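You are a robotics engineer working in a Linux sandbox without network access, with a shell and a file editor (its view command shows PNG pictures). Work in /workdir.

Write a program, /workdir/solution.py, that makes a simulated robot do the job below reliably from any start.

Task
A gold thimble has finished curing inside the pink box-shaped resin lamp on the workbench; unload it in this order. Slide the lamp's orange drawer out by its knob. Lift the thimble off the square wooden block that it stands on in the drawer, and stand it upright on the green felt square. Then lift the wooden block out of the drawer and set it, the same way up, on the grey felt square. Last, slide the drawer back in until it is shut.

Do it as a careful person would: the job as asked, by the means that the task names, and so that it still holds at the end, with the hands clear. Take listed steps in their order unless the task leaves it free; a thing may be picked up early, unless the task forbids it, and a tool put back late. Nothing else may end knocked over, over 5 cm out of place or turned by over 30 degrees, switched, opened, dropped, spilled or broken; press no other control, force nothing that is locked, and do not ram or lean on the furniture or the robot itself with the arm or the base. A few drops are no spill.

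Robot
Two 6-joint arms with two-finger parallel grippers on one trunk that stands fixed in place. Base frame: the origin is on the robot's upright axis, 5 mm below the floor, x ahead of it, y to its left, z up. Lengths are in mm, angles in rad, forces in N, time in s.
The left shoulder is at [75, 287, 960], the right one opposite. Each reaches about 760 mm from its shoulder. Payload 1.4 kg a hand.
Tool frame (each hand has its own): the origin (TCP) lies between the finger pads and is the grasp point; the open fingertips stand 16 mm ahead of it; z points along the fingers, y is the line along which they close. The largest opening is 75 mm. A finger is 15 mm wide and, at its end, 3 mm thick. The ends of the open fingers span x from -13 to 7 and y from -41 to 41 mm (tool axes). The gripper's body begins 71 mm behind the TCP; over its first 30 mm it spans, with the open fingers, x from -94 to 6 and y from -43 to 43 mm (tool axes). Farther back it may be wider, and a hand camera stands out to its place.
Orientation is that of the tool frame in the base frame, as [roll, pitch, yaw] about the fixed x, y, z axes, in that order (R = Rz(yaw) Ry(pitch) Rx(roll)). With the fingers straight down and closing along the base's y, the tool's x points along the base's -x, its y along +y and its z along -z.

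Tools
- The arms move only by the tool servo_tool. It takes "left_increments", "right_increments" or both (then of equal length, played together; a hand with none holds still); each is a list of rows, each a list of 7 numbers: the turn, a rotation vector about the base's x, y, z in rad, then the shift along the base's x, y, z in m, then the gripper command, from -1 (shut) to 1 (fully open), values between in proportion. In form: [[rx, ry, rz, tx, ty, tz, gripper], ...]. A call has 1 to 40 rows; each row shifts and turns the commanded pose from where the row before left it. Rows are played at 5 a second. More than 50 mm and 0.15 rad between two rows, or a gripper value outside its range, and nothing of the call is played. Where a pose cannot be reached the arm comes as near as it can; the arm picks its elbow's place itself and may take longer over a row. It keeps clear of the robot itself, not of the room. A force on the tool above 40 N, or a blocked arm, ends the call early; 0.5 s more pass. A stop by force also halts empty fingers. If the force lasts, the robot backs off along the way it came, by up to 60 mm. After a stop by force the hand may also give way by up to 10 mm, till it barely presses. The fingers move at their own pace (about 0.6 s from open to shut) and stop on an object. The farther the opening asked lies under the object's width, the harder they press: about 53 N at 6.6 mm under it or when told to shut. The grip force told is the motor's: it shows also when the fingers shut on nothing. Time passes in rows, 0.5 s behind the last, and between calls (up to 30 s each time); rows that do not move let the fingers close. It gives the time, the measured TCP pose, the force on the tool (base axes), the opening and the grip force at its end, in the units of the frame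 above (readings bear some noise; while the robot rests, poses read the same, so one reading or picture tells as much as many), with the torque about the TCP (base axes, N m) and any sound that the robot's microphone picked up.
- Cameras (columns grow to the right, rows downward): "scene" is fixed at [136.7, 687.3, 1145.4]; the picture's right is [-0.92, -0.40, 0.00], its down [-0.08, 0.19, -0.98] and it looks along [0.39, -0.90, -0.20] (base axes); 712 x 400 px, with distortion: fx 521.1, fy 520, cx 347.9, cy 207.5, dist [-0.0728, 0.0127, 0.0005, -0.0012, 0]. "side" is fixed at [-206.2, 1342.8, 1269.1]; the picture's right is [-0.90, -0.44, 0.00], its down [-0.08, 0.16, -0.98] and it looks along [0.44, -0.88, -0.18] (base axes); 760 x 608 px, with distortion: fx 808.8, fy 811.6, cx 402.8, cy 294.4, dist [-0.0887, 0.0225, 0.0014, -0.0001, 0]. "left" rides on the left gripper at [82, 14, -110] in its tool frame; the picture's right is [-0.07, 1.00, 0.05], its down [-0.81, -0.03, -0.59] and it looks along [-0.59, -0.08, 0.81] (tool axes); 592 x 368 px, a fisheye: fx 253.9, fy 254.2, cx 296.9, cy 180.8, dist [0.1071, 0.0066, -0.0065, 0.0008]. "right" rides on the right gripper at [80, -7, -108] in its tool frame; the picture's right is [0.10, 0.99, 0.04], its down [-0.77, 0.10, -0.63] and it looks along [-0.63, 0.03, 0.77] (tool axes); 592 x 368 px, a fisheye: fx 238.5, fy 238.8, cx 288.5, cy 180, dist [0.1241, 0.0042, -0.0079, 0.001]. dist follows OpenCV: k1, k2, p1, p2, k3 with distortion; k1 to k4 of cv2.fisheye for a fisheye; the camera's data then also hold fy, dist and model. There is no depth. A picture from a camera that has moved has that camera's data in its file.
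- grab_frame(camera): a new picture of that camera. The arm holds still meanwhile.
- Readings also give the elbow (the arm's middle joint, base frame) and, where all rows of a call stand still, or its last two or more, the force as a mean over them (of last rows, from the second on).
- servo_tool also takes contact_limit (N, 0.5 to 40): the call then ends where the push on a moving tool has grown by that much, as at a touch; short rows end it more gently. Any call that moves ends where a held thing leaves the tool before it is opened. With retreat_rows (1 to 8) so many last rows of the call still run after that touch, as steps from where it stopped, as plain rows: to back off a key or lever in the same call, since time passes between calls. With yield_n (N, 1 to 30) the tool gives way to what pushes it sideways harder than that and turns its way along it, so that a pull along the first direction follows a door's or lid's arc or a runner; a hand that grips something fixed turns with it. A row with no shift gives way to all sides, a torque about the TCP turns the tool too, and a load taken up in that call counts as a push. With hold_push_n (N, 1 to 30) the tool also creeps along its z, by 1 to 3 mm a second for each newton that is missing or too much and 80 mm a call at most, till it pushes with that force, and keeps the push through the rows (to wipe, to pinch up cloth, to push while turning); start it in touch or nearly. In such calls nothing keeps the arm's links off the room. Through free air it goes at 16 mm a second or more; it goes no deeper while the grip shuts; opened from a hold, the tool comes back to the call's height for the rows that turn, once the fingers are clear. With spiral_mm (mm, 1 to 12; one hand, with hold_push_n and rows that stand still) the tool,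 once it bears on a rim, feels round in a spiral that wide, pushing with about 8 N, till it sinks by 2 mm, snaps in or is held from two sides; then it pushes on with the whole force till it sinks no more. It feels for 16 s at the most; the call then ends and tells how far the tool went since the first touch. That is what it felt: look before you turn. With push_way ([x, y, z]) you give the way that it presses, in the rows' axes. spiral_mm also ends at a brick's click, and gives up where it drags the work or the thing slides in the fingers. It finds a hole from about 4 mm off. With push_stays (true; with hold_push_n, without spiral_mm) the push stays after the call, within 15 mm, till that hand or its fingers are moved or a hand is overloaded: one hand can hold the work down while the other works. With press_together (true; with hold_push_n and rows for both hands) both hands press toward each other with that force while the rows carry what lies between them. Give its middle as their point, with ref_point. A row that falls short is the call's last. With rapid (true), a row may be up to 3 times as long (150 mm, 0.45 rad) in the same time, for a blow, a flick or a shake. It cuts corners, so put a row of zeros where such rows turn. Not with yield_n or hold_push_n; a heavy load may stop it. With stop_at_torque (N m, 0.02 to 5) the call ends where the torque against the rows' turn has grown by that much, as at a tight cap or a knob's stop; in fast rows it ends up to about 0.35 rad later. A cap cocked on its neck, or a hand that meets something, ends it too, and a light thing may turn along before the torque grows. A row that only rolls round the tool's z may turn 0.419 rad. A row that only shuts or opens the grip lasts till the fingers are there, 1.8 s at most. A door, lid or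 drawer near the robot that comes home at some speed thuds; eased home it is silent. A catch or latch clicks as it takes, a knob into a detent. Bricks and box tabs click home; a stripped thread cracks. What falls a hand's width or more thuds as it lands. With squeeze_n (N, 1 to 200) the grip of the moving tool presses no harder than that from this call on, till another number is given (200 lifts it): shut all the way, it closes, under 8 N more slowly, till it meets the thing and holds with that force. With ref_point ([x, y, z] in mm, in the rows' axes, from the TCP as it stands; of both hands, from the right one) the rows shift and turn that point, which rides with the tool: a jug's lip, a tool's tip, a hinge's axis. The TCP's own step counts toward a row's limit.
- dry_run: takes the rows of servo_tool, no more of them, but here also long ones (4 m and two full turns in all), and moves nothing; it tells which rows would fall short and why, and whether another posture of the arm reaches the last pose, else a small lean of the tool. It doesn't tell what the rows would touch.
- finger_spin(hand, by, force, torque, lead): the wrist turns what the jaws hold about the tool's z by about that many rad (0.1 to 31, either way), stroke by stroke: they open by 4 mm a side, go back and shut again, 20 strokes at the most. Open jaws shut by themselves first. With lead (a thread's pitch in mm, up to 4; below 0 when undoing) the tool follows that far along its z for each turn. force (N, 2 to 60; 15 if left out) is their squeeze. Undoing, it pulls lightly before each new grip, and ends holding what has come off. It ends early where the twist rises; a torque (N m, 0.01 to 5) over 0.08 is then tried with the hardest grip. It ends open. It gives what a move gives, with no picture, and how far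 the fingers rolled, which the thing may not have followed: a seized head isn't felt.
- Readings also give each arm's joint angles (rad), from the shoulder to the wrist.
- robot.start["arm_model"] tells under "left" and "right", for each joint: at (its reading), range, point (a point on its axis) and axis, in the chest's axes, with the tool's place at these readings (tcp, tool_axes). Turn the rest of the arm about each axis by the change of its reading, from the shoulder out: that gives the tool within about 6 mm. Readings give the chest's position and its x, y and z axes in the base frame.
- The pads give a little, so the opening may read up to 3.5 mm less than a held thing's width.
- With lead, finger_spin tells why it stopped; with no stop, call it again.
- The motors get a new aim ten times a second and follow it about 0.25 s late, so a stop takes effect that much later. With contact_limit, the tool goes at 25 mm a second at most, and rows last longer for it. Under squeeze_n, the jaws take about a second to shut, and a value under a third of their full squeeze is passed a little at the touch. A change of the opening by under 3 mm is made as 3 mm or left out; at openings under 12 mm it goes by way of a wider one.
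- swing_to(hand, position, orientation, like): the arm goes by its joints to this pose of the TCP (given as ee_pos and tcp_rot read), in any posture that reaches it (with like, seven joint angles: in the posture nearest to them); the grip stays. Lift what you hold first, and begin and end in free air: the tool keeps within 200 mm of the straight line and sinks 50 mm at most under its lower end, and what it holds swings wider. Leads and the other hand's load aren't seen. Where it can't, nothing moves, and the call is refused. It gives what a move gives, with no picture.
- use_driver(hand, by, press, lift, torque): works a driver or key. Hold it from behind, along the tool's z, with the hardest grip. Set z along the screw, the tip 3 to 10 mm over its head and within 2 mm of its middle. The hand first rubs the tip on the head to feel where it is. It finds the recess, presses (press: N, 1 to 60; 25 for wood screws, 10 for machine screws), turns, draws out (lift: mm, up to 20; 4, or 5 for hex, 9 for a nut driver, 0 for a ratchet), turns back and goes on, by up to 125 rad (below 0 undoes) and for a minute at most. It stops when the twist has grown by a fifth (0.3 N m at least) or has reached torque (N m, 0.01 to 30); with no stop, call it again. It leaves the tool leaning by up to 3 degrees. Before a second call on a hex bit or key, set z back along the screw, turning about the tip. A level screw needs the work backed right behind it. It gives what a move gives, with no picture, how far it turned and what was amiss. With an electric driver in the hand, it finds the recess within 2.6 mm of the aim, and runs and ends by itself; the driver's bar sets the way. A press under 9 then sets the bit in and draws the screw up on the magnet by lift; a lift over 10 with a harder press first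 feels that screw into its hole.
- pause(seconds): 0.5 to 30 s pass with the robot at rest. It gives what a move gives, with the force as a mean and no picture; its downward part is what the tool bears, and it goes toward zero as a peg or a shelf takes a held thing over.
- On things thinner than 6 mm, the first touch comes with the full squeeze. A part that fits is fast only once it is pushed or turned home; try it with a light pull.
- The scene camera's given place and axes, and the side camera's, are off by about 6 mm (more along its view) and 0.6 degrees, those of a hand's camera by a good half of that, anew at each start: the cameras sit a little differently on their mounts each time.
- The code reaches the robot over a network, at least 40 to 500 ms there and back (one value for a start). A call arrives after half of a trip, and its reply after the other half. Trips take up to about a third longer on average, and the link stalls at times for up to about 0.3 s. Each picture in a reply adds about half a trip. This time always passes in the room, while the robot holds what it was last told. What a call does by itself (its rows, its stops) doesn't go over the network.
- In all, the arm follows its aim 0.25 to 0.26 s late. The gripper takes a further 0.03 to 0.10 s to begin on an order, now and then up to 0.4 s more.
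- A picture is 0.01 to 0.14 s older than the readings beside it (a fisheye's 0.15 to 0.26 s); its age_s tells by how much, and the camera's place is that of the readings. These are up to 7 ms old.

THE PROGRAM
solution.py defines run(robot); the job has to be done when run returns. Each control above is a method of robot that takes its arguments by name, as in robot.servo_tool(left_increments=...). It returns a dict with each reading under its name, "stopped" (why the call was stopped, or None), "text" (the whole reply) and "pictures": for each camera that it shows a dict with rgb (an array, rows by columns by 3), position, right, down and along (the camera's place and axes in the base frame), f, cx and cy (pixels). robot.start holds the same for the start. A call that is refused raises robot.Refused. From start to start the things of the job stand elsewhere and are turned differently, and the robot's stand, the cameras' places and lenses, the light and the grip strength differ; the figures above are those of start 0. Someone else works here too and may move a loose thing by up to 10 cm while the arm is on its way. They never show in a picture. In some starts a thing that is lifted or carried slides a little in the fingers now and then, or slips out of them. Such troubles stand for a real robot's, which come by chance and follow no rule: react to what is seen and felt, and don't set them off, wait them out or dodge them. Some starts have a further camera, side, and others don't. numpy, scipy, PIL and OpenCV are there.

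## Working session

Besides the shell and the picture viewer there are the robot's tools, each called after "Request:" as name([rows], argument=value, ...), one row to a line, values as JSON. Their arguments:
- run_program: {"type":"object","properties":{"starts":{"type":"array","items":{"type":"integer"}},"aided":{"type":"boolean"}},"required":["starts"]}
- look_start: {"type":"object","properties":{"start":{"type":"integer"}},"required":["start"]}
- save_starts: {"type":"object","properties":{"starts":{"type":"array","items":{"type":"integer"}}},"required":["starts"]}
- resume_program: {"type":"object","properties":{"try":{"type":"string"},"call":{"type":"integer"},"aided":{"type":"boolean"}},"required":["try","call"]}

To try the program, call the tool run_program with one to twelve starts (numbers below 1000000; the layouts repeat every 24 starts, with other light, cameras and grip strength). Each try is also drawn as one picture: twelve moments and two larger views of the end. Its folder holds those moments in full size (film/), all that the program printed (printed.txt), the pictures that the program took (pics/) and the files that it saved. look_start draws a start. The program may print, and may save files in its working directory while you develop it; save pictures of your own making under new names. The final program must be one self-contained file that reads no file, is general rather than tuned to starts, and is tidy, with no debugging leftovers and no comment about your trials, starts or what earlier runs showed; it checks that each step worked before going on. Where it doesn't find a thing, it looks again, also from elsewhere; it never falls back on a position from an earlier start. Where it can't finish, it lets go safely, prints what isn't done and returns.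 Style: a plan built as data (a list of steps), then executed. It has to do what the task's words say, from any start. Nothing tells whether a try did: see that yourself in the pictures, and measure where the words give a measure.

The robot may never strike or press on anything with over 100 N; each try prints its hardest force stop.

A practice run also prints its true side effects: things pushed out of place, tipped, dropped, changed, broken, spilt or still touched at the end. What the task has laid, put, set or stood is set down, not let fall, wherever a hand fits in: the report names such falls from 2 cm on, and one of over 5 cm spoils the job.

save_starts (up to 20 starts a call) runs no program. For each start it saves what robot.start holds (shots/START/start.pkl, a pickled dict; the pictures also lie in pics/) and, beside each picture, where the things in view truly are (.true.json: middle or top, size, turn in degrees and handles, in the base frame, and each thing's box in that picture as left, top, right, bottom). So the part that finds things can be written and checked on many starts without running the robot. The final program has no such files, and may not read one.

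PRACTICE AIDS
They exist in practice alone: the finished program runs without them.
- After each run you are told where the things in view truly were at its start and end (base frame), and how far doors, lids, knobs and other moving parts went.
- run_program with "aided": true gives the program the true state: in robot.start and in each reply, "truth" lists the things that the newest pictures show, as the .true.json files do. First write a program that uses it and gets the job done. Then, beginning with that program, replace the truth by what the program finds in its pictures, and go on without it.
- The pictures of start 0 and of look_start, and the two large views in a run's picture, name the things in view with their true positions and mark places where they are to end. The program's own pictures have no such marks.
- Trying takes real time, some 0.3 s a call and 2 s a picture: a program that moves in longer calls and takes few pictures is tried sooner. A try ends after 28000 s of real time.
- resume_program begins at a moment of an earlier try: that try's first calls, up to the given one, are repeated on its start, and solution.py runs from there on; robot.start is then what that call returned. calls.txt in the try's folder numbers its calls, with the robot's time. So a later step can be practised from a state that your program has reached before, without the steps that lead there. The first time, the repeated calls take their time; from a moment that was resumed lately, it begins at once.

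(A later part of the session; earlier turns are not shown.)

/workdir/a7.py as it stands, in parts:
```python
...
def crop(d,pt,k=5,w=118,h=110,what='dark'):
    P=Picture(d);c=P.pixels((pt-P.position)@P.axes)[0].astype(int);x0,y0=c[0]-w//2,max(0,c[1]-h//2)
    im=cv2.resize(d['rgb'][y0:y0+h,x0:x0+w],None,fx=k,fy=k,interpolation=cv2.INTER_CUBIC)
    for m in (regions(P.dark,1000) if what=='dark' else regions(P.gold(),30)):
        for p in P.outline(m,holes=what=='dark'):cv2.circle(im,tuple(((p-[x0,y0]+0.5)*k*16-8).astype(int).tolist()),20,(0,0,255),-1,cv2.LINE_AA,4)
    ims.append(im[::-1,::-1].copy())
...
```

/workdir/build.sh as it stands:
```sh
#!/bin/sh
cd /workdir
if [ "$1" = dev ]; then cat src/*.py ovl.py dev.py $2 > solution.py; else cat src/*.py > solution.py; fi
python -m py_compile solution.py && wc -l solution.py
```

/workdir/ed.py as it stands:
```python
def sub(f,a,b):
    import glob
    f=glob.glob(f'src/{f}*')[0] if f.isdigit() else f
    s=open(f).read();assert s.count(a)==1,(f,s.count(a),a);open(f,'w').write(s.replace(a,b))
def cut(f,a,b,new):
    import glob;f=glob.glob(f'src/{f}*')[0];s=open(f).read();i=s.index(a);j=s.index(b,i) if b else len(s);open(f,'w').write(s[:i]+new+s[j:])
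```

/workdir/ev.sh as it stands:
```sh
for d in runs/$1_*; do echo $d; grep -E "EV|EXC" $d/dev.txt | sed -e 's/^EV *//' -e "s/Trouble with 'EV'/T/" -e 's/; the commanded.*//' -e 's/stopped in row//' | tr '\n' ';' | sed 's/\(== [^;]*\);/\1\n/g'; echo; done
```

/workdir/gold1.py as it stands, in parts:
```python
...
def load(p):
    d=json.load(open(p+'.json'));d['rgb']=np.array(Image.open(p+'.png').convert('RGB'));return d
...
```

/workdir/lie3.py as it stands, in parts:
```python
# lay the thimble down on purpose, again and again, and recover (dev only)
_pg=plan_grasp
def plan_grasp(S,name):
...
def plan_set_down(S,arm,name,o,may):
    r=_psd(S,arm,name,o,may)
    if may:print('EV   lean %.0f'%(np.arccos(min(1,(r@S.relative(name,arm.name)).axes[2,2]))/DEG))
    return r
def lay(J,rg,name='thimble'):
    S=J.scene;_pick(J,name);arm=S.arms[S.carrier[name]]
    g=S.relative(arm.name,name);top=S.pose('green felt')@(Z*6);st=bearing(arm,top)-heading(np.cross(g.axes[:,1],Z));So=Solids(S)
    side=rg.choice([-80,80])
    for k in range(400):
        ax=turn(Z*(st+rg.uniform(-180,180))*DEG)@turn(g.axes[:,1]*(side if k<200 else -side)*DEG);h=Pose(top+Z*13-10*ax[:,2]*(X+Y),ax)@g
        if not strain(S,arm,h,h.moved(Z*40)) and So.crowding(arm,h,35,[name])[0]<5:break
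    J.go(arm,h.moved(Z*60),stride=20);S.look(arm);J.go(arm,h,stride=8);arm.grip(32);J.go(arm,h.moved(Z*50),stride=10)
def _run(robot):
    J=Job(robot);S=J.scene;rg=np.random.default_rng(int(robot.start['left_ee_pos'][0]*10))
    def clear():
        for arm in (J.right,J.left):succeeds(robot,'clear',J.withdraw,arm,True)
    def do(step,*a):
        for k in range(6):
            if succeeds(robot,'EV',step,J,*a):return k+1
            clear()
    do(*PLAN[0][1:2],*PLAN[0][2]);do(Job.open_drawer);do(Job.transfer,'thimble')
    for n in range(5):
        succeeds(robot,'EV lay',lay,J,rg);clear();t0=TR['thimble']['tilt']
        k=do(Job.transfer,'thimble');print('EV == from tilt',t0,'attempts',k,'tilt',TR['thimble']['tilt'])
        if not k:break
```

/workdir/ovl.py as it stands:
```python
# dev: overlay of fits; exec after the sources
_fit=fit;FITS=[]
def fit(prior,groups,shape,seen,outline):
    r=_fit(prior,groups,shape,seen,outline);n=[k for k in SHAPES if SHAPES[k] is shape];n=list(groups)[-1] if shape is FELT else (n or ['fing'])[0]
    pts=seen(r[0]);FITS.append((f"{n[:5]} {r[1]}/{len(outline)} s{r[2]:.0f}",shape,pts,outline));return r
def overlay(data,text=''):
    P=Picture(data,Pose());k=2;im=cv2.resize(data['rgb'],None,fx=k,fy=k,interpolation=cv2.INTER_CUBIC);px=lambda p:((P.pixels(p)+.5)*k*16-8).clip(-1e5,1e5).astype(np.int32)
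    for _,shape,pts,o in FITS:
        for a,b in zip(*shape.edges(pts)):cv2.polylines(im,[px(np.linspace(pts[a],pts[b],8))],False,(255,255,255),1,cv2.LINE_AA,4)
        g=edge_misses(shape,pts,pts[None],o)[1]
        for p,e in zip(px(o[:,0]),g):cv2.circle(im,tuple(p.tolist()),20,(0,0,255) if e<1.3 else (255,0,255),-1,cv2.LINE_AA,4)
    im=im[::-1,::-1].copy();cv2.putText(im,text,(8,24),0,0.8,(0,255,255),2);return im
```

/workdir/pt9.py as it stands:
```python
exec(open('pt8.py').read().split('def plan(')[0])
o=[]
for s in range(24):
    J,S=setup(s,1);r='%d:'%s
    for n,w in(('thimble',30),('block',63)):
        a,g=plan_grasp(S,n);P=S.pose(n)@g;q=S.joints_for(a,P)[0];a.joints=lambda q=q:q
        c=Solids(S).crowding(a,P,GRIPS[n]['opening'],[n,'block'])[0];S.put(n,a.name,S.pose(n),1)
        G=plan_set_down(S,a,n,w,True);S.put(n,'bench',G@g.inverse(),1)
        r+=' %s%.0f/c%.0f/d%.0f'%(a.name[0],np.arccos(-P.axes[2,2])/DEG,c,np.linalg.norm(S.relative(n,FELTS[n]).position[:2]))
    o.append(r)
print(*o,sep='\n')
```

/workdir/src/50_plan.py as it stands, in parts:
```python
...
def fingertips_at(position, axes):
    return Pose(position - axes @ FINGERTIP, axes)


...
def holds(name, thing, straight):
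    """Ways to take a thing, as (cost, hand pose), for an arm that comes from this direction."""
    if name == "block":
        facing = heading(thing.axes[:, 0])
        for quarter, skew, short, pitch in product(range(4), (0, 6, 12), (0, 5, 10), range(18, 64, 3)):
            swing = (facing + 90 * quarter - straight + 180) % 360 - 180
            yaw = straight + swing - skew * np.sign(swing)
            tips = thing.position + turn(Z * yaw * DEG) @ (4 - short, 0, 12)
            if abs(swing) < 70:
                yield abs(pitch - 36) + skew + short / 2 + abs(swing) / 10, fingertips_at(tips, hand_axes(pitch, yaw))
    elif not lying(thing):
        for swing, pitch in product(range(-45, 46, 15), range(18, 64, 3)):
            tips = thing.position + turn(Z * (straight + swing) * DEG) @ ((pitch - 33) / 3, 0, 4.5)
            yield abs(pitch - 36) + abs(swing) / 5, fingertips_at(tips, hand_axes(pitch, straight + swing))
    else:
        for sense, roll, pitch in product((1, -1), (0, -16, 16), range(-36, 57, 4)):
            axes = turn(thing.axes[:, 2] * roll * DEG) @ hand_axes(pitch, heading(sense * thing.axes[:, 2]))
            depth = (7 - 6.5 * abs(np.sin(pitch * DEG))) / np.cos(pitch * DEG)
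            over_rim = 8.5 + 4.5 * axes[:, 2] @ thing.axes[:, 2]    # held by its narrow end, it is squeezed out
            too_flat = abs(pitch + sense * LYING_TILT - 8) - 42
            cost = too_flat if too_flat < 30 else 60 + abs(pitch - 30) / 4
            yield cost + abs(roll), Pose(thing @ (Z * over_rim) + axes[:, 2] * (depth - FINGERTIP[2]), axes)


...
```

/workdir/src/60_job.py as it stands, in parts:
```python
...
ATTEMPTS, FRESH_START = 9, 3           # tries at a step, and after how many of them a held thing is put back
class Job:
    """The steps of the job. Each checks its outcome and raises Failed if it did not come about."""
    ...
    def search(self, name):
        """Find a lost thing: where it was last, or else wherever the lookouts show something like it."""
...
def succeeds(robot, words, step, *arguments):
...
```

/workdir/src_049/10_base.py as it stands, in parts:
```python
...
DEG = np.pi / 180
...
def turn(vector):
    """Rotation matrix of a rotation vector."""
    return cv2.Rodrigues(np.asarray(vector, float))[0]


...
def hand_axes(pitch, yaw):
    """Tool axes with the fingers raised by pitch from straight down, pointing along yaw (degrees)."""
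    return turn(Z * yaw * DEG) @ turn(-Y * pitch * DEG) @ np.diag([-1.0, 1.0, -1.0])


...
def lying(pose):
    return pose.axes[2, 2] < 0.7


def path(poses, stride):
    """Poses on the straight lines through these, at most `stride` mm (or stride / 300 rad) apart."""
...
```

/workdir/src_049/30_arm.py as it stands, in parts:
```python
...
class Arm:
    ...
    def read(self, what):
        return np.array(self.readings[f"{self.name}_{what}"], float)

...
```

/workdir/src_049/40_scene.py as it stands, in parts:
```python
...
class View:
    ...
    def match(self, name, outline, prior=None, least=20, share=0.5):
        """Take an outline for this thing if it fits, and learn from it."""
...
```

```bash
cd /workdir && grep -n -A6 "EV lay': stopped" runs/054_start12003/dev.txt | cut -c1-150; python - <<'EOF'
import pickle,numpy as np
from PIL import Image,ImageDraw
C,L,st=pickle.load(open('runs/054_start12003/log.pkl','rb'))
import re
t=open('runs/054_start12003/dev.txt').read().split('\n')
ids=[]
last=None
for i,l in enumerate(t):
    m=re.match(r'  L(\d+) r',l)
    if m:last=int(m.group(1))
    if (l.startswith('  grip r (0,)') and 'Trouble' not in t[i-1]) or l.startswith('   !! stopped'):ids.append((last,'POP' if '!!' in l else 'ok'))
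ids=ids[1:];print(ids)
M=Image.new('RGB',(5*300,3*240))
for k,(i,w) in enumerate(ids[:15]):
    im=Image.fromarray(np.asarray(L[i][1]['rgb'])).crop((220,120,370,240)).resize((300,240),Image.LANCZOS);ImageDraw.Draw(im).text((3,3),f'{i} {w}',fill='white');M.paste(im,(300*(k%5),240*(k//5)))
M.save('m.png')
EOF
```

```text
114:Trouble with 'EV lay': stopped in row 4 (right hand): the held thing left the tool; the commanded pose is now the measured one
115-  grip r (np.float64(19.0),) None 0.0 moved [ 0.1 -0.2  0. ]
116-  go r t102 [ 403. -180.  918.] pitch 34 yaw 18 err [-1.2 -0.4 -1.3] [-0.1  0.2 -0.1] F [-0.2 -0.1 -2.8] w 19.1
117-  go r t103 [ 370. -246. 1044.] pitch 28 yaw 36 err [-0.9 -0.7 -1.8] [-0.1  0.5 -0.2] F [-0.7  0.9 -1.2] w 75.1
118-  L31 r | fing 144/202 s0, drawe 69/83 s0, green 112/112 s0, grey  50/51 s0, lamp 6/13 s0, block 22/23 s1 B0.39 | jump block 2.5 drawe 3.4 green 1
119-       true slide 101.0 lamp [631. -38. 897.] 1.1 imble [400.0, -177.0] z6 t0 block [607.0, -42.0] z13 t0
120-  go l t106 [ 376.  235. 1052.] pitch 29 yaw -36 err [-1.5  2.3 -2.5] [ 0.4  0.5 -0.2] F [-1.6 -0.6 -0.5] w 74.5
--
341:Trouble with 'EV lay': stopped in row 3 (right hand): the held thing left the tool; the commanded pose is now the measured one
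342-  grip r (np.float64(19.0),) None 0.0 moved [ 0.1 -0.2 -0.1]
343-  go r t310 [ 407. -180.  917.] pitch 34 yaw 18 err [-1.6 -0.6 -1.7] [-0.1  0.2  0.1] F [-1.5 -1.7 -3.1] w 19.1
344-  go r t312 [ 373. -243. 1044.] pitch 28 yaw 37 err [-0.9 -1.3 -3.3] [ 0.   0.6 -0.2] F [-4.1 -0.5 -4. ] w 74.8
345-  L77 r | fing 143/203 s0, drawe 79/83 s0, green 111/111 s0, grey  49/50 s0, lamp 11/16 s1, block 23/24 s1 B0.40 | jump block 1.8 drawe 2.6 green 
346-       true slide 101.0 lamp [631. -38. 897.] 1.1 imble [401.0, -179.0] z6 t0 block [607.0, -42.0] z13 t0
347-  go l t315 [ 377.  234. 1052.] pitch 29 yaw -36 err [-0.8  1.7 -6.4] [ 1.   1.1 -0.1] F [-5.2 -0.7 -4.1] w 74.5
[(21, 'ok'), (30, 'POP'), (38, 'ok'), (47, 'ok'), (57, 'ok'), (59, 'ok'), (67, 'ok'), (76, 'POP'), (84, 'ok'), (93, 'ok'), (95, 'ok'), (103, 'ok')]
```

View /workdir/m.png

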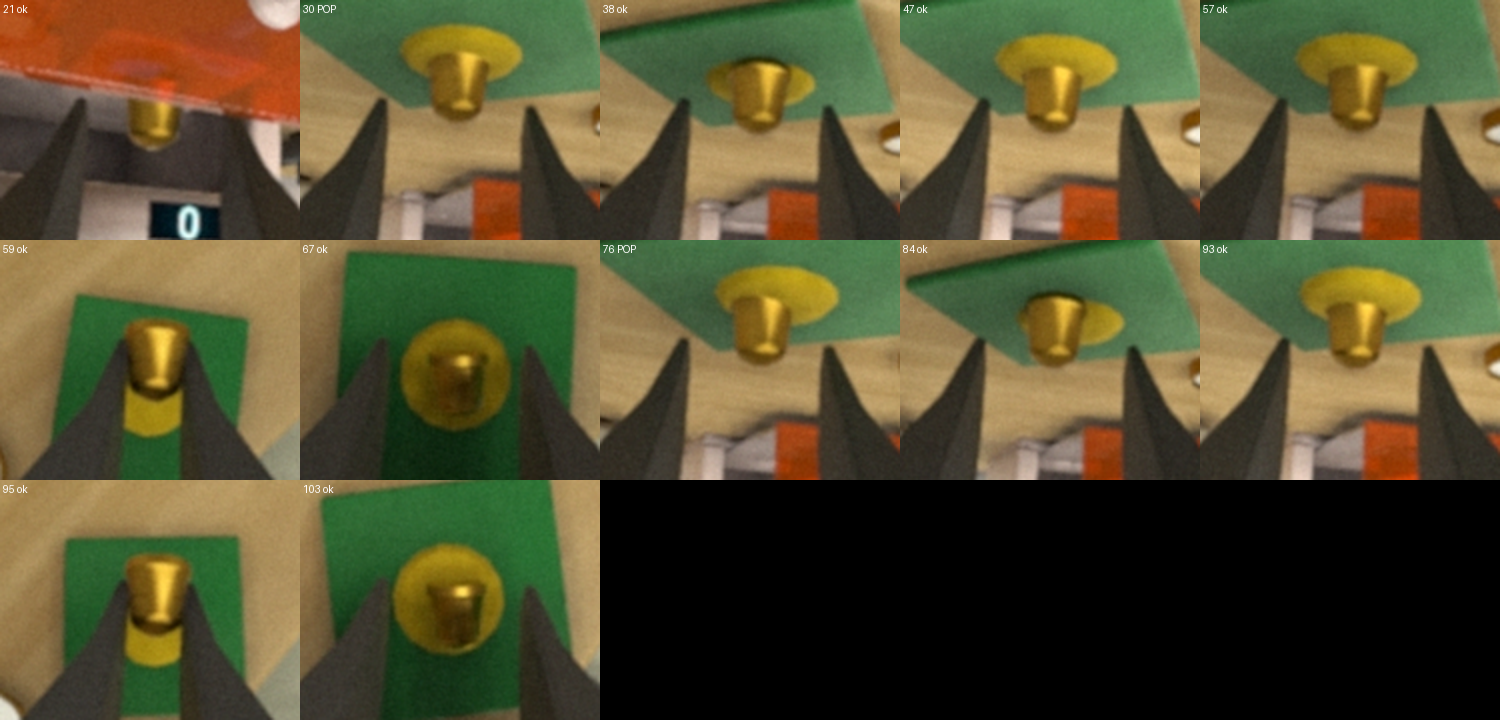

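```bash
cd /workdir && ls -t *.py | head -12 | tr '\n' ' '; for d in runs/048_*; do echo $d; grep -hE "SCAN|DEPTH|^ *(OK|LOST)" $d/dev.txt | cut -c1-110 | head -14; done; python - <<'EOF'
import glob,re,numpy as np
R=[]
for f in sorted(glob.glob('runs/0[2-5]*/dev.txt')):
    t=open(f).read().split('\n')
    for i,l in enumerate(t[:-1]):
        if re.match(r'  grip . \(0,\) None 1\d',l):
            m=re.search(r'pitch (\d+).* w ([\d.]+)',t[i+1])
            if m and 10<float(m.group(2))<20:R.append((int(f[5:8]),int(m.group(1)),float(m.group(2))));break
R=np.array(R)
for lo,hi in((30,42),(42,48),(48,53),(53,70)):
    s=R[(R[:,1]>=lo)&(R[:,1]<hi)&(R[:,0]<47)];print(lo,hi,len(s),np.sort(s[:,2]))
EOF
```

```text
solution.py lie3.py lie2.py lie1.py lie_head.py mm.py pt7b.py pt9.py q3.py q2.py sc.py q1.py runs/048_start26
SCAN right pitch 36 size [ 5. -8.]: 4/6=16.0 9/5=13.3 12/3=13.3 -1/5=17.9 -1/10=14.8 -6/6=16.8 -9/4=15.2 -11/7
runs/048_start3019
SCAN left pitch 48 size [ -9. -10.]: 4/2=14.8 10/5=12.0 13/5=13.0 2/10=13.7 -2/5=13.7 -5/6=13.0 -9/4=0.0
runs/048_start9601
SCAN right pitch 39 size [ 0. -3.]: 4/2=16.3 8/3=14.9 12/7=9.4 -1/5=18.0 -4/4=15.6 -6/3=16.1 -10/5=14.0 -13/4=
runs/048_start9610
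SCAN left pitch 42 size [-6.  2.]: 4/3=15.8 8/2=14.9 13/5=13.8 2/6=16.3 -3/4=15.8 -5/5=14.9 -9/3=0.0
runs/048_start9612
SCAN right pitch 48 size [ 1. -8.]: 6/4=15.8 9/3=15.8 14/3=14.2 1/3=17.2 -1/4=15.8 -4/7=0.0
runs/048_start9617
SCAN right pitch 36 size [4. 1.]: 4/5=17.8 8/5=15.2 12/6=13.1 -1/5=18.6 -2/6=17.6 -7/4=16.6 -11/4=0.0
30 42 21 [15.2 15.4 15.7 15.8 16.3 16.5 16.6 17.  17.1 17.1 17.2 17.2 17.3 17.4
 17.5 17.6 17.6 17.8 18.2 18.5 18.5]
42 48 14 [15.7 16.2 16.2 16.4 16.8 16.9 17.1 17.1 17.4 17.4 17.5 17.7 18.4 19.1]
48 53 13 [15.1 15.2 16.  16.  16.4 16.5 16.6 17.  17.1 17.3 17.7 17.8 17.9]
53 70 12 [13.3 14.3 14.3 14.8 15.3 15.5 15.9 16.  16.  16.2 16.5 18.8]
```

```bash
cd /workdir && cat sc.py
```

```text
_co=Job.close_on
def _scan(s,arm,name):
    if name!='thimble':return _co(s,arm,name)
    S=s.scene;h=s.hand(arm);ah=unit(np.cross(h.axes[:,1],Z));t=S.pose(name).position;o=['SCAN %s pitch %.0f size %s:'%(arm.name,np.arccos(-h.axes[2,2])/DEG,S.belief['thimble size'].round())]
    for d in (5,9,13,1,-2,-5,-8,-11):
        g=fingertips_at(t+ah*d+Z*4.5,h.axes)
        s.go(arm,g.moved(Z*14-ah*4),stride=6);s.settle(arm,g);e=s.hand(arm)@FINGERTIP-t
        try:arm.grip(0,squeeze_n=20)
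        except Failed:pass
        w=arm.read('grip_width');o.append('%.0f/%.0f=%.1f'%(e@ah,e[2],w))
        if w<5:break
        arm.grip(40)
    print(*o);open('scan.txt','w').write(' '.join(o)+'\n');arm.grip(40)
Job.close_on=_scan
PLAN[2:]=[('scan',Job.grasp,('thimble',))]
```

```bash
cd /workdir && cat > /tmp/e.py <<'EOF'
import sys; sys.path.insert(0,'/workdir')
from ed import sub
sub('50', """            tips = thing.position + turn(Z * (straight + swing) * DEG) @ ((pitch - 33) / 3, 0, 4.5)""",
"""            beyond = np.interp(pitch, (30, 54), (-4, 7))
            tips = thing.position + turn(Z * (straight + swing) * DEG) @ (beyond, 0, 4.5)""")
s=open('lie3.py').read()
s=s.replace("side=rg.choice([-80,80])","").replace("(side if k<200 else -side)","rg.choice([-1,1])*rg.uniform(58,80)").replace("range(400)","range(1500)")
s=s.replace("""    for n in range(5):
""","""    global holds
    _h=holds
    for pitch,a in product((30,36,45),(-6,-2,2,6)):
        holds=lambda name,th,st:_h(name,th,st) if lying(th) else [(abs(w),fingertips_at(th.position+turn(Z*(st+w)*DEG)@(a,0,4.5),hand_axes(pitch,st+w))) for w in (0,15,-15)]
        c=np.array(TR['thimble']['centre']);ok=succeeds(robot,'sc',_pick,J,'thimble');arm=S.arms.get(S.carrier['thimble'])
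        if ok:print('SC',f'{pitch}/{a}=%.1f'%arm.read('grip_width'))
        else:clear();print('SC',f'{pitch}/{a}=POP',(np.array(TR['thimble']['centre'])-c)[:2])
        holds=_h;Q[0]=1;do(Job.transfer,'thimble');Q[0]=0
    for n in range(4):
""").replace("_pg=plan_grasp","Q=[0];_pg=plan_grasp").replace("if may:print","if may and not Q[0]:print")
open('lie4.py','w').write(s)
EOF
python /tmp/e.py; ./build.sh dev lie4.py
```

```text
1603 solution.py
```

Request:
run_program(starts=[12003,12007,12013], aided=true)

```text
start 12003: the program ran to its end; ended at 972 s after 662 calls; force stops 0; side effects: print block was dragged, not carried; picture: runs/055_start12003/film.png
truly, at the start (base frame, mm): resin lamp tray middle [701.0, -37.0, 881.0], slid to 0.0 (shut 0.0, open 105.0); felt patch middle [412.0, -173.0, 865.0], turned 43.0 degrees; printing block middle [706.0, -37.0, 887.0], turned -89.0 degrees; felt patch middle [502.0, 70.0, 865.0], turned 30.0 degrees; resin pendant middle [436.0, -85.0, 866.0], turned -89.0 degrees; felt flower middle [421.0, 168.0, 865.0], turned -90.0 degrees; resin pendant middle [416.0, -18.0, 866.0], turned -76.0 degrees; wooden tag middle [438.0, 241.0, 865.0], turned -92.0 degrees; tape cassette middle [513.0, -321.0, 870.0], turned -72.0 degrees; glue gun dock power switch middle [632.0, 152.0, 887.0], turned to -10.0 degrees (shut -10.0, open 10.0); label printer text key middle [669.0, -223.0, 914.0], slid to -0.0 (shut 0.0, open 3.0); chipboard tag middle [489.0, -495.0, 864.0], turned -87.0 degrees; label printer print key middle [671.0, -293.0, 914.0], slid to -0.0 (shut 0.0, open 3.0); resin lamp start key middle [697.0, -87.0, 954.0], slid to -0.0 (shut 0.0, open 3.0); glue gun trigger middle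 [682.0, 183.0, 962.0], slid to -0.0 (shut 0.0, open 9.0)
truly, at the end (base frame, mm): resin lamp tray middle [598.0, -39.0, 881.0], slid to 102.1 (shut 0.0, open 105.0); thimble middle [412.0, -174.0, 878.0], turned -103.0 degrees; felt patch middle [414.0, -172.0, 865.0], turned 44.0 degrees; printing block middle [604.0, -39.0, 887.0], turned -89.0 degrees; felt patch middle [502.0, 70.0, 865.0], turned 30.0 degrees; tape cassette middle [513.0, -321.0, 870.0], turned -72.0 degrees; wooden tag middle [438.0, 241.0, 865.0], turned -92.0 degrees; leather patch middle [416.0, 538.0, 864.0], turned -89.0 degrees; resin pendant middle [436.0, -85.0, 866.0], turned -89.0 degrees; embosser crank middle [552.0, 530.0, 920.0], turned to 0.0 degrees (shut 0.0, open 1080.0); felt flower middle [421.0, 168.0, 865.0], turned -90.0 degrees; resin pendant middle [416.0, -18.0, 866.0], turned -76.0 degrees; leather patch middle [414.0, 628.0, 864.0], turned -89.0 degrees; label printer text key middle [669.0, -223.0, 914.0], slid to -0.0 (shut 0.0, open 3.0); chipboard tag middle [489.0, -495.0, 864.0], turned -87.0 degrees; label printer print key middle [671.0, -293.0, 914.0], slid to -0.0 (shut 0.0, open 3.0)
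truly, parts that move: resin lamp tray slides from 0 (shut) to 105 (open) mm: 0 at the start, 0 to 102.1 on the way, 102.1 at the end; glue gun dock power switch turns from -10 (shut) to 10 (open) degrees: -10 at the start, -10 to -10 on the way, -10 at the end; label printer text key slides from 0 (shut) to 3 (open) mm: -0 at the start, -0 to -0 on the way, -0 at the end; label printer print key slides from 0 (shut) to 3 (open) mm: -0 at the start, -0 to -0 on the way, -0 at the end; resin lamp start key slides from 0 (shut) to 3 (open) mm: -0 at the start, -0 to -0 on the way, -0 at the end; glue gun trigger slides from 0 (shut) to 9 (open) mm: -0 at the start, -0 to -0 on the way, -0 at the end; embosser crank turns from 0 (shut) to 1080 (open) degrees: 0 at the start, 0 to 0 on the way, 0 at the end; embosser roller turns from 0 (shut) to 360 (open) degrees: 0 at the start, 0 to 0 on the way, 0 at the end

start 12007: the program ran to its end; ended at 893 s after 622 calls; force stops 0; side effects: print block was dragged, not carried; picture: runs/055_start12007/film.png
truly, at the start (base frame, mm): resin lamp tray middle [724.0, 45.0, 873.0], slid to 0.0 (shut 0.0, open 105.0); felt patch middle [451.0, -162.0, 857.0], turned -108.0 degrees; printing block middle [730.0, 45.0, 879.0], turned -89.0 degrees; felt patch middle [508.0, 184.0, 857.0], turned 177.0 degrees; resin pendant middle [447.0, 65.0, 857.0], turned -125.0 degrees; felt flower middle [443.0, 260.0, 856.0], turned -88.0 degrees; wooden tag middle [429.0, 304.0, 856.0], turned -83.0 degrees; resin pendant middle [460.0, -3.0, 857.0], turned -137.0 degrees; chipboard tag middle [463.0, -413.0, 855.0], turned -100.0 degrees; glue gun dock power switch middle [657.0, 234.0, 878.0], turned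 to -10.0 degrees (shut -10.0, open 10.0); tape cassette middle [587.0, -283.0, 862.0], turned -115.0 degrees; glue gun trigger middle [707.0, 264.0, 953.0], slid to -0.0 (shut 0.0, open 9.0)
truly, at the end (base frame, mm): resin lamp tray middle [624.0, 43.0, 873.0], slid to 100.4 (shut 0.0, open 105.0); thimble middle [453.0, -161.0, 871.0], turned -68.0 degrees; felt patch middle [454.0, -161.0, 857.0], turned -108.0 degrees; printing block middle [629.0, 43.0, 879.0], turned -89.0 degrees; felt patch middle [508.0, 184.0, 857.0], turned 177.0 degrees; wooden tag middle [429.0, 304.0, 856.0], turned -83.0 degrees; felt flower middle [443.0, 260.0, 856.0], turned -88.0 degrees; tape cassette middle [587.0, -283.0, 862.0], turned -115.0 degrees; chipboard tag middle [463.0, -413.0, 855.0], turned -100.0 degrees; resin pendant middle [460.0, -3.0, 857.0], turned -137.0 degrees; leather patch middle [442.0, 621.0, 856.0], turned -89.0 degrees; rubber stamp middle [573.0, -428.0, 889.0], turned -141.0 degrees; label printer print key middle [693.0, -211.0, 905.0], slid to -0.0 (shut 0.0, open 3.0); embosser crank middle [578.0, 613.0, 912.0], turned to 0.0 degrees (shut 0.0, open 1080.0); label printer text key middle [692.0, -141.0, 905.0], slid to -0.0 (shut 0.0, open 3.0); resin pendant middle [447.0, 65.0, 857.0], turned -125.0 degrees
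truly, parts that move: resin lamp tray slides from 0 (shut) to 105 (open) mm: 0 at the start, 0 to 100.4 on the way, 100.4 at the end; glue gun dock power switch turns from -10 (shut) to 10 (open) degrees: -10 at the start, -10 to -10 on the way, -10 at the end; glue gun trigger slides from 0 (shut) to 9 (open) mm: -0 at the start, -0 to -0 on the way, -0 at the end; resin lamp start key slides from 0 (shut) to 3 (open) mm: -0 at the start, -0 to -0 on the way, -0 at the end; label printer print key slides from 0 (shut) to 3 (open) mm: -0 at the start, -0 to -0 on the way, -0 at the end; label printer text key slides from 0 (shut) to 3 (open) mm: -0 at the start, -0 to -0 on the way, -0 at the end; embosser crank turns from 0 (shut) to 1080 (open) degrees: 0 at the start, 0 to 0 on the way, 0 at the end

start 12013: the program ran to its end; ended at 800 s after 570 calls; force stops 0; side effects: print block was dragged, not carried; picture: runs/055_start12013/film.png
truly, at the start (base frame, mm): resin lamp tray middle [671.0, 57.0, 871.0], slid to 0.0 (shut 0.0, open 105.0); thimble middle [677.0, 57.0, 900.0], turned -88.0 degrees; felt patch middle [407.0, -197.0, 854.0], turned -136.0 degrees; printing block middle [677.0, 57.0, 877.0], turned -88.0 degrees; felt patch middle [486.0, 258.0, 854.0], turned 105.0 degrees; resin pendant middle [387.0, 72.0, 855.0], turned -67.0 degrees; felt flower middle [380.0, 271.0, 854.0], turned -92.0 degrees; resin pendant middle [394.0, -5.0, 855.0], turned -135.0 degrees; wooden tag middle [414.0, 359.0, 854.0], turned -95.0 degrees; glue gun dock power switch middle [601.0, 245.0, 876.0], turned to -10.0 degrees (shut -10.0, open 10.0); tape cassette middle [520.0, -250.0, 860.0], turned -109.0 degrees; glue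 gun trigger middle [650.0, 276.0, 951.0], slid to -0.0 (shut 0.0, open 9.0); chipboard tag middle [441.0, -375.0, 853.0], turned -64.0 degrees; glue gun dock middle [645.0, 276.0, 872.0], turned -88.0 degrees; resin lamp start key middle [669.0, 7.0, 943.0], slid to -0.0 (shut 0.0, open 3.0); glue gun middle [675.0, 277.0, 941.0], turned -88.0 degrees
truly, at the end (base frame, mm): resin lamp tray middle [568.0, 52.0, 871.0], slid to 102.5 (shut 0.0, open 105.0); thimble middle [410.0, -195.0, 869.0], turned -107.0 degrees; felt patch middle [412.0, -194.0, 854.0], turned -135.0 degrees; printing block middle [577.0, 51.0, 877.0], turned -88.0 degrees; felt patch middle [486.0, 258.0, 854.0], turned 105.0 degrees; wooden tag middle [414.0, 359.0, 854.0], turned -95.0 degrees; felt flower middle [380.0, 271.0, 854.0], turned -92.0 degrees; tape cassette middle [520.0, -250.0, 860.0], turned -109.0 degrees; chipboard tag middle [441.0, -375.0, 853.0], turned -64.0 degrees; rubber stamp middle [593.0, -334.0, 887.0], turned -78.0 degrees; glue gun trigger middle [650.0, 276.0, 951.0], slid to -0.0 (shut 0.0, open 9.0); resin pendant middle [394.0, -5.0, 855.0], turned -135.0 degrees; embosser crank middle [515.0, 622.0, 910.0], turned to 0.0 degrees (shut 0.0, open 1080.0); glue gun dock power switch middle [601.0, 245.0, 876.0], turned to -10.0 degrees (shut -10.0, open 10.0); label printer print key middle [645.0, -199.0, 903.0], slid to -0.0 (shut 0.0, open 3.0); leather patch middle [379.0, 628.0, 854.0], turned -88.0 degrees
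truly, parts that move: resin lamp tray slides from 0 (shut) to 105 (open) mm: 0 at the start, 0 to 102.5 on the way, 102.5 at the end; glue gun dock power switch turns from -10 (shut) to 10 (open) degrees: -10 at the start, -10 to -10 on the way, -10 at the end; glue gun trigger slides from 0 (shut) to 9 (open) mm: -0 at the start, -0 to -0 on the way, -0 at the end; resin lamp start key slides from 0 (shut) to 3 (open) mm: -0 at the start, -0 to -0 on the way, -0 at the end; label printer print key slides from 0 (shut) to 3 (open) mm: -0 at the start, -0 to -0 on the way, -0 at the end; label printer text key slides from 0 (shut) to 3 (open) mm: -0 at the start, -0 to -0 on the way, -0 at the end; embosser crank turns from 0 (shut) to 1080 (open) degrees: 0 at the start, 0 to 0 on the way, 0 at the end
```

```bash
cd /workdir && ./build.sh; n=$(ls runs | tail -1 | cut -c1-3); for d in runs/${n}_*; do grep "^SC" $d/dev.txt | cut -c3- | tr '\n' ' '; echo; done; sh ev.sh $n
```

```text
1485 solution.py
 30/-6=14.8  30/-2=POP [-21.  -5.]  30/2=POP [-23.  -7.]  30/6=12.5  36/-6=16.5  36/-2=POP [-12.  -3.]  36/2=13.6  36/6=POP [-10.  -5.]  45/-6=15.4  45/-2=16.5  45/2=14.5  45/6=14.2 
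 30/-6=14.8  30/-2=15.1  30/2=13.1  30/6=POP [-19.  -5.]  36/-6=15.1  36/-2=15.8  36/2=13.0  36/6=POP [-25.  -7.]  45/-6=14.9  45/-2=15.3  45/2=15.5  45/6=12.1 
 30/-6=17.1  30/-2=18.6  30/2=15.8  30/6=14.2  36/-6=17.2  36/-2=18.6  36/2=17.8  36/6=15.9  45/-6=17.2  45/-2=18.1  45/2=18.0  45/6=16.1 
runs/055_start12003
held w 17.1 tilt 0;lean 0;held w 15.9 tilt 1;held w 16.2 tilt 1;held w 16.5 tilt 0;held w 16.5 tilt 1;grasp r axis 100 dot -0.45 pitch -36 L 178;held w 15.7 tilt 103;lean 15;== from tilt 99 attempts 1 tilt 0
grasp r axis -101 dot -0.45 pitch -36 L 197;held w 17.7 tilt 99;lean 15;== from tilt 99 attempts 1 tilt 0
grasp r axis -101 dot -0.45 pitch -36 L 216;held w 14.8 tilt 100;lean 15;== from tilt 99 attempts 1 tilt 0
grasp r axis -100 dot -0.45 pitch -36 L 235;held w 17.7 tilt 99;lean 10;== from tilt 99 attempts 1 tilt 0

runs/055_start12007
held w 15.5 tilt 0;lean 5;held w 15.1 tilt 1;held w 14.8 tilt 0;grasp r axis 102 dot -0.45 pitch -36 L 162;held w 16.4 tilt 98;lean 15;== from tilt 98 attempts 1 tilt 0
grasp r axis 102 dot -0.45 pitch -36 L 181;held w 15.3 tilt 98;lean 15;== from tilt 98 attempts 1 tilt 0
grasp r axis 102 dot -0.45 pitch -36 L 200;held w 16.7 tilt 98;lean 15;== from tilt 98 attempts 1 tilt 0
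grasp r axis 122 dot -0.45 pitch -36 L 219;held w 16.6 tilt 97;lean 15;== from tilt 98 attempts 1 tilt 0

runs/055_start12013
held w 18.0 tilt 0;lean 0;grasp r axis 82 dot -0.26 pitch -24 L 146;held w 18.9 tilt 99;lean 30;== from tilt 99 attempts 1 tilt 0
grasp r axis -78 dot -0.19 pitch -20 L 165;held w 18.8 tilt 99;lean 30;== from tilt 99 attempts 1 tilt 0
grasp r axis 103 dot -0.45 pitch -36 L 184;held w 19.1 tilt 99;lean 15;== from tilt 99 attempts 1 tilt 0
grasp r axis 123 dot -0.45 pitch -36 L 203;held w 19.2 tilt 99;lean 15;== from tilt 99 attempts 1 tilt 0
```

```bash
cd /workdir && cat > /tmp/e.py <<'EOF'
import sys; sys.path.insert(0,'/workdir')
from ed import sub
sub('50', "np.interp(pitch, (30, 54), (-4, 7))", "np.interp(pitch, (33, 54), (-6, 6))")
sub('50', "yield abs(pitch - 36) + abs(swing) / 5,", "yield abs(pitch - 45) + abs(swing) / 5,")
EOF
python /tmp/e.py
python pt9.py src_049 > /tmp/a9; python pt9.py src > /tmp/b9; tail -8 /tmp/a9 | cut -c1-700; echo; tail -8 /tmp/b9 | cut -c1-700; python pt7b.py src_049 | tail -5 | cut -c1-600; echo; python pt7b.py src | tail -5 | cut -c1-600; python pt8.py src 1 | head -9 | cut -c1-130; ./build.sh dev "lie_head.py lie1.py"
```

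```text
16: r48/c0/d12 l51/c0/d0
17: r36/c0/d6 r36/c0/d0
18: r45/c0/d0 l45/c0/d0
19: l51/c0/d22 l51/c12/d1
20: r36/c0/d0 r36/c0/d0
21: r48/c0/d0 r51/c0/d24
22: r57/c0/d2 l45/c0/d0
23: r48/c0/d0 l45/c0/d0

16: r48/c0/d12 l51/c0/d0
17: r45/c0/d3 r36/c0/d0
18: r45/c0/d0 l45/c0/d0
19: l51/c0/d22 l51/c12/d1
20: r45/c0/d0 r36/c0/d0
21: r48/c0/d0 r51/c0/d24
22: r57/c0/d2 l45/c0/d0
23: r48/c0/d0 l45/c0/d0
12 13/272/37 16/266/37 14/260/38 | r 3 82 HIGH [-129. -202.] | r 2 47 | 11/208/53 22/231/47
16 23/261/37 24/257/39 21/251/39 | r 2 82 HIGH [-93. -35.] | l 3 47 | 25/220/51 20/211/53
19 19/276/35 18/266/38 18/267/36 | l 2 83 HIGH [-90.  -8.] | l 3 47 | 19/237/45 14/219/53
21 25/256/38 20/264/37 24/247/40 | r 3 82 HIGH [-216. -148.] | r 3 47 | 20/208/53 18/225/48

12 13/272/37 16/266/37 14/260/38 | r 3 82 HIGH [-129. -202.] | r 2 47 | 11/208/53 22/231/47
16 23/261/37 24/257/39 21/251/39 | r 2 82 HIGH [-93. -35.] | l 3 47 | 25/220/51 20/211/53
19 19/276/35 18/266/38 18/267/36 | l 2 83 HIGH [-90.  -8.] | l 3 47 | 19/237/45 14/219/53
21 25/256/38 20/264/37 24/247/40 | r 3 82 HIGH [-216. -148.] | r 3 47 | 20/208/53 18/225/48
19 slide  86 l felt in drawer [-4. -8.] thimble in drawer [-22.  -6.] in felt [-19.  -3.] yaw    0 pitch 46 knob room  5.7 kz [ 0.
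19 slide  86 r felt in drawer [-4. -8.] thimble in drawer [-23.  -6.] in felt [-19.  -3.] yaw    1 pitch 47 knob room  5.5 kz [ 0.
19 slide  88 l felt in drawer [-2. -8.] thimble in drawer [-21.   2.] in felt [-21.   4.] yaw    0 pitch 46 knob room 12.4 kz [ 0.
19 slide  88 r felt in drawer [-2. -8.] thimble in drawer [-24.  -6.] in felt [-22.  -4.] yaw   16 pitch 47 knob room  5.8 kz [ 0.
19 slide  91 l felt in drawer [ 1. -8.] thimble in drawer [-20.   4.] in felt [-24.   5.] yaw    0 pitch 46 knob room 13.6 kz [ 0.
19 slide  91 r felt in drawer [ 1. -8.] thimble in drawer [-24.  -6.] in felt [-25.  -5.] yaw   16 pitch 47 knob room  4.5 kz [ 0.
9 slide 101 r felt in drawer [ -5. -44.] thimble in drawer [ -5. -44.] in felt [0. 0.] yaw   39 pitch 45 knob room  6.2 kz [ 0.79 
16 slide  89 r felt in drawer [ -4. -35.] thimble in drawer [-13. -42.] in felt [-10.   7.] yaw   28 pitch 48 knob room  5.4 kz [ 
17 slide 101 r felt in drawer [-16. -21.] thimble in drawer [-18. -19.] in felt [-2. -2.] yaw   -1 pitch 45 knob room  5.4 kz [ 0.
1583 solution.py
```

Request:
resume_program(try="050_start12015", call=69, aided=true)

```text
start 12015: the program ran to its end; ended at 213 s after 48 calls; force stops 0; side effects: print block was dragged, not carried; picture: runs/056_start12015/film.png
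truly, at the start (base frame, mm): resin lamp tray middle [724.0, -68.0, 881.0], slid to 0.0 (shut 0.0, open 105.0); felt patch middle [452.0, -193.0, 865.0], turned -10.0 degrees; printing block middle [729.0, -68.0, 887.0], turned -94.0 degrees; felt patch middle [463.0, 72.0, 865.0], turned 73.0 degrees; resin pendant middle [441.0, -93.0, 866.0], turned -107.0 degrees; resin pendant middle [448.0, -21.0, 866.0], turned -66.0 degrees; felt flower middle [472.0, 179.0, 865.0], turned -96.0 degrees; tape cassette middle [480.0, -360.0, 870.0], turned -135.0 degrees; wooden tag middle [524.0, 259.0, 865.0], turned -108.0 degrees; chipboard tag middle [427.0, -442.0, 864.0], turned -88.0 degrees; label printer text key middle [676.0, -250.0, 914.0], slid to -0.0 (shut 0.0, open 3.0); resin lamp start key middle [716.0, -117.0, 954.0], slid to -0.0 (shut 0.0, open 3.0); label printer print key middle [671.0, -320.0, 914.0], slid to -0.0 (shut 0.0, open 3.0); glue gun dock power switch middle [673.0, 126.0, 887.0], turned to -10.0 degrees (shut -10.0, open 10.0)
truly, at the end (base frame, mm): resin lamp tray middle [606.0, -63.0, 881.0], slid to 105.0 (shut 0.0, open 105.0); thimble middle [452.0, -196.0, 879.0], turned 19.0 degrees; felt patch middle [452.0, -193.0, 865.0], turned -10.0 degrees; printing block middle [612.0, -63.0, 887.0], turned -94.0 degrees; felt patch middle [463.0, 72.0, 865.0], turned 73.0 degrees; tape cassette middle [480.0, -360.0, 870.0], turned -135.0 degrees; resin pendant middle [441.0, -93.0, 866.0], turned -107.0 degrees; leather patch middle [493.0, 531.0, 864.0], turned -94.0 degrees; wooden tag middle [524.0, 259.0, 865.0], turned -108.0 degrees; chipboard tag middle [427.0, -442.0, 864.0], turned -88.0 degrees; felt flower middle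 [472.0, 179.0, 865.0], turned -96.0 degrees; resin pendant middle [448.0, -21.0, 866.0], turned -66.0 degrees; embosser crank middle [628.0, 511.0, 921.0], turned to 0.0 degrees (shut 0.0, open 1080.0); leather patch middle [500.0, 621.0, 864.0], turned -94.0 degrees; label printer text key middle [676.0, -250.0, 914.0], slid to -0.0 (shut 0.0, open 3.0); label printer print key middle [671.0, -320.0, 914.0], slid to -0.0 (shut 0.0, open 3.0)
truly, parts that move: resin lamp tray slides from 0 (shut) to 105 (open) mm: 0 at the start, 0 to 105 on the way, 105 at the end; label printer text key slides from 0 (shut) to 3 (open) mm: -0 at the start, -0 to -0 on the way, -0 at the end; resin lamp start key slides from 0 (shut) to 3 (open) mm: -0 at the start, -0 to -0 on the way, -0 at the end; label printer print key slides from 0 (shut) to 3 (open) mm: -0 at the start, -0 to -0 on the way, -0 at the end; glue gun dock power switch turns from -10 (shut) to 10 (open) degrees: -10 at the start, -10 to -10 on the way, -10 at the end; glue gun trigger slides from 0 (shut) to 9 (open) mm: -0 at the start, -0 to -0 on the way, -0 at the end; label printer lid turns from 0 (shut) to 100 (open) degrees: -0 at the start, -0 to -0 on the way, -0 at the end; embosser crank turns from 0 (shut) to 1080 (open) degrees: 0 at the start, 0 to 0 on the way, 0 at the end
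```

```bash
cd /workdir && ./build.sh; d=$(ls -d runs/*_start12015 | tail -1); grep -E "CLOSE|Trouble|DONE|EXC" $d/dev.txt | cut -c1-200
```

```text
1485 solution.py
  CLOSE before tip in thimble [ 1.7 -1.2  9.4] tip over bench 5.4 w 38.7 true [538.0, -162.0, 870.0] 99 
  CLOSE after tip in thimble [ 3.8 -1.5  8. ] tip over bench 3.5 w 17.6 true [539.0, -162.0, 871.0] 96 
DONE
```

```bash
cd /workdir && ./build.sh && awk 'length>120' solution.py; rm -rf src_057; cp -r src src_057; sed -n '/^def holds/,/^def plan_grasp/p' solution.py
```

```text
1485 solution.py
def holds(name, thing, straight):
    """Ways to take a thing, as (cost, hand pose), for an arm that comes from this direction."""
    if name == "block":
        facing = heading(thing.axes[:, 0])
        for quarter, skew, short, pitch in product(range(4), (0, 6, 12), (0, 5, 10), range(18, 64, 3)):
            swing = (facing + 90 * quarter - straight + 180) % 360 - 180
            yaw = straight + swing - skew * np.sign(swing)
            tips = thing.position + turn(Z * yaw * DEG) @ (4 - short, 0, 12)
            if abs(swing) < 70:
                yield abs(pitch - 36) + skew + short / 2 + abs(swing) / 10, fingertips_at(tips, hand_axes(pitch, yaw))
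    elif not lying(thing):
        for swing, pitch in product(range(-45, 46, 15), range(18, 64, 3)):
            beyond = np.interp(pitch, (33, 54), (-6, 6))
            tips = thing.position + turn(Z * (straight + swing) * DEG) @ (beyond, 0, 4.5)
            yield abs(pitch - 45) + abs(swing) / 5, fingertips_at(tips, hand_axes(pitch, straight + swing))
    else:
        for sense, roll, pitch in product((1, -1), (0, -16, 16), range(-36, 57, 4)):
            axes = turn(thing.axes[:, 2] * roll * DEG) @ hand_axes(pitch, heading(sense * thing.axes[:, 2]))
            depth = (7 - 6.5 * abs(np.sin(pitch * DEG))) / np.cos(pitch * DEG)
            over_rim = 8.5 + 4.5 * axes[:, 2] @ thing.axes[:, 2]    # held by its narrow end, it is squeezed out
            too_flat = abs(pitch + sense * LYING_TILT - 8) - 42
            cost = too_flat if too_flat < 30 else 60 + abs(pitch - 30) / 4
            yield cost + abs(roll), Pose(thing @ (Z * over_rim) + axes[:, 2] * (depth - FINGERTIP[2]), axes)


def plan_grasp(scene, name):
```

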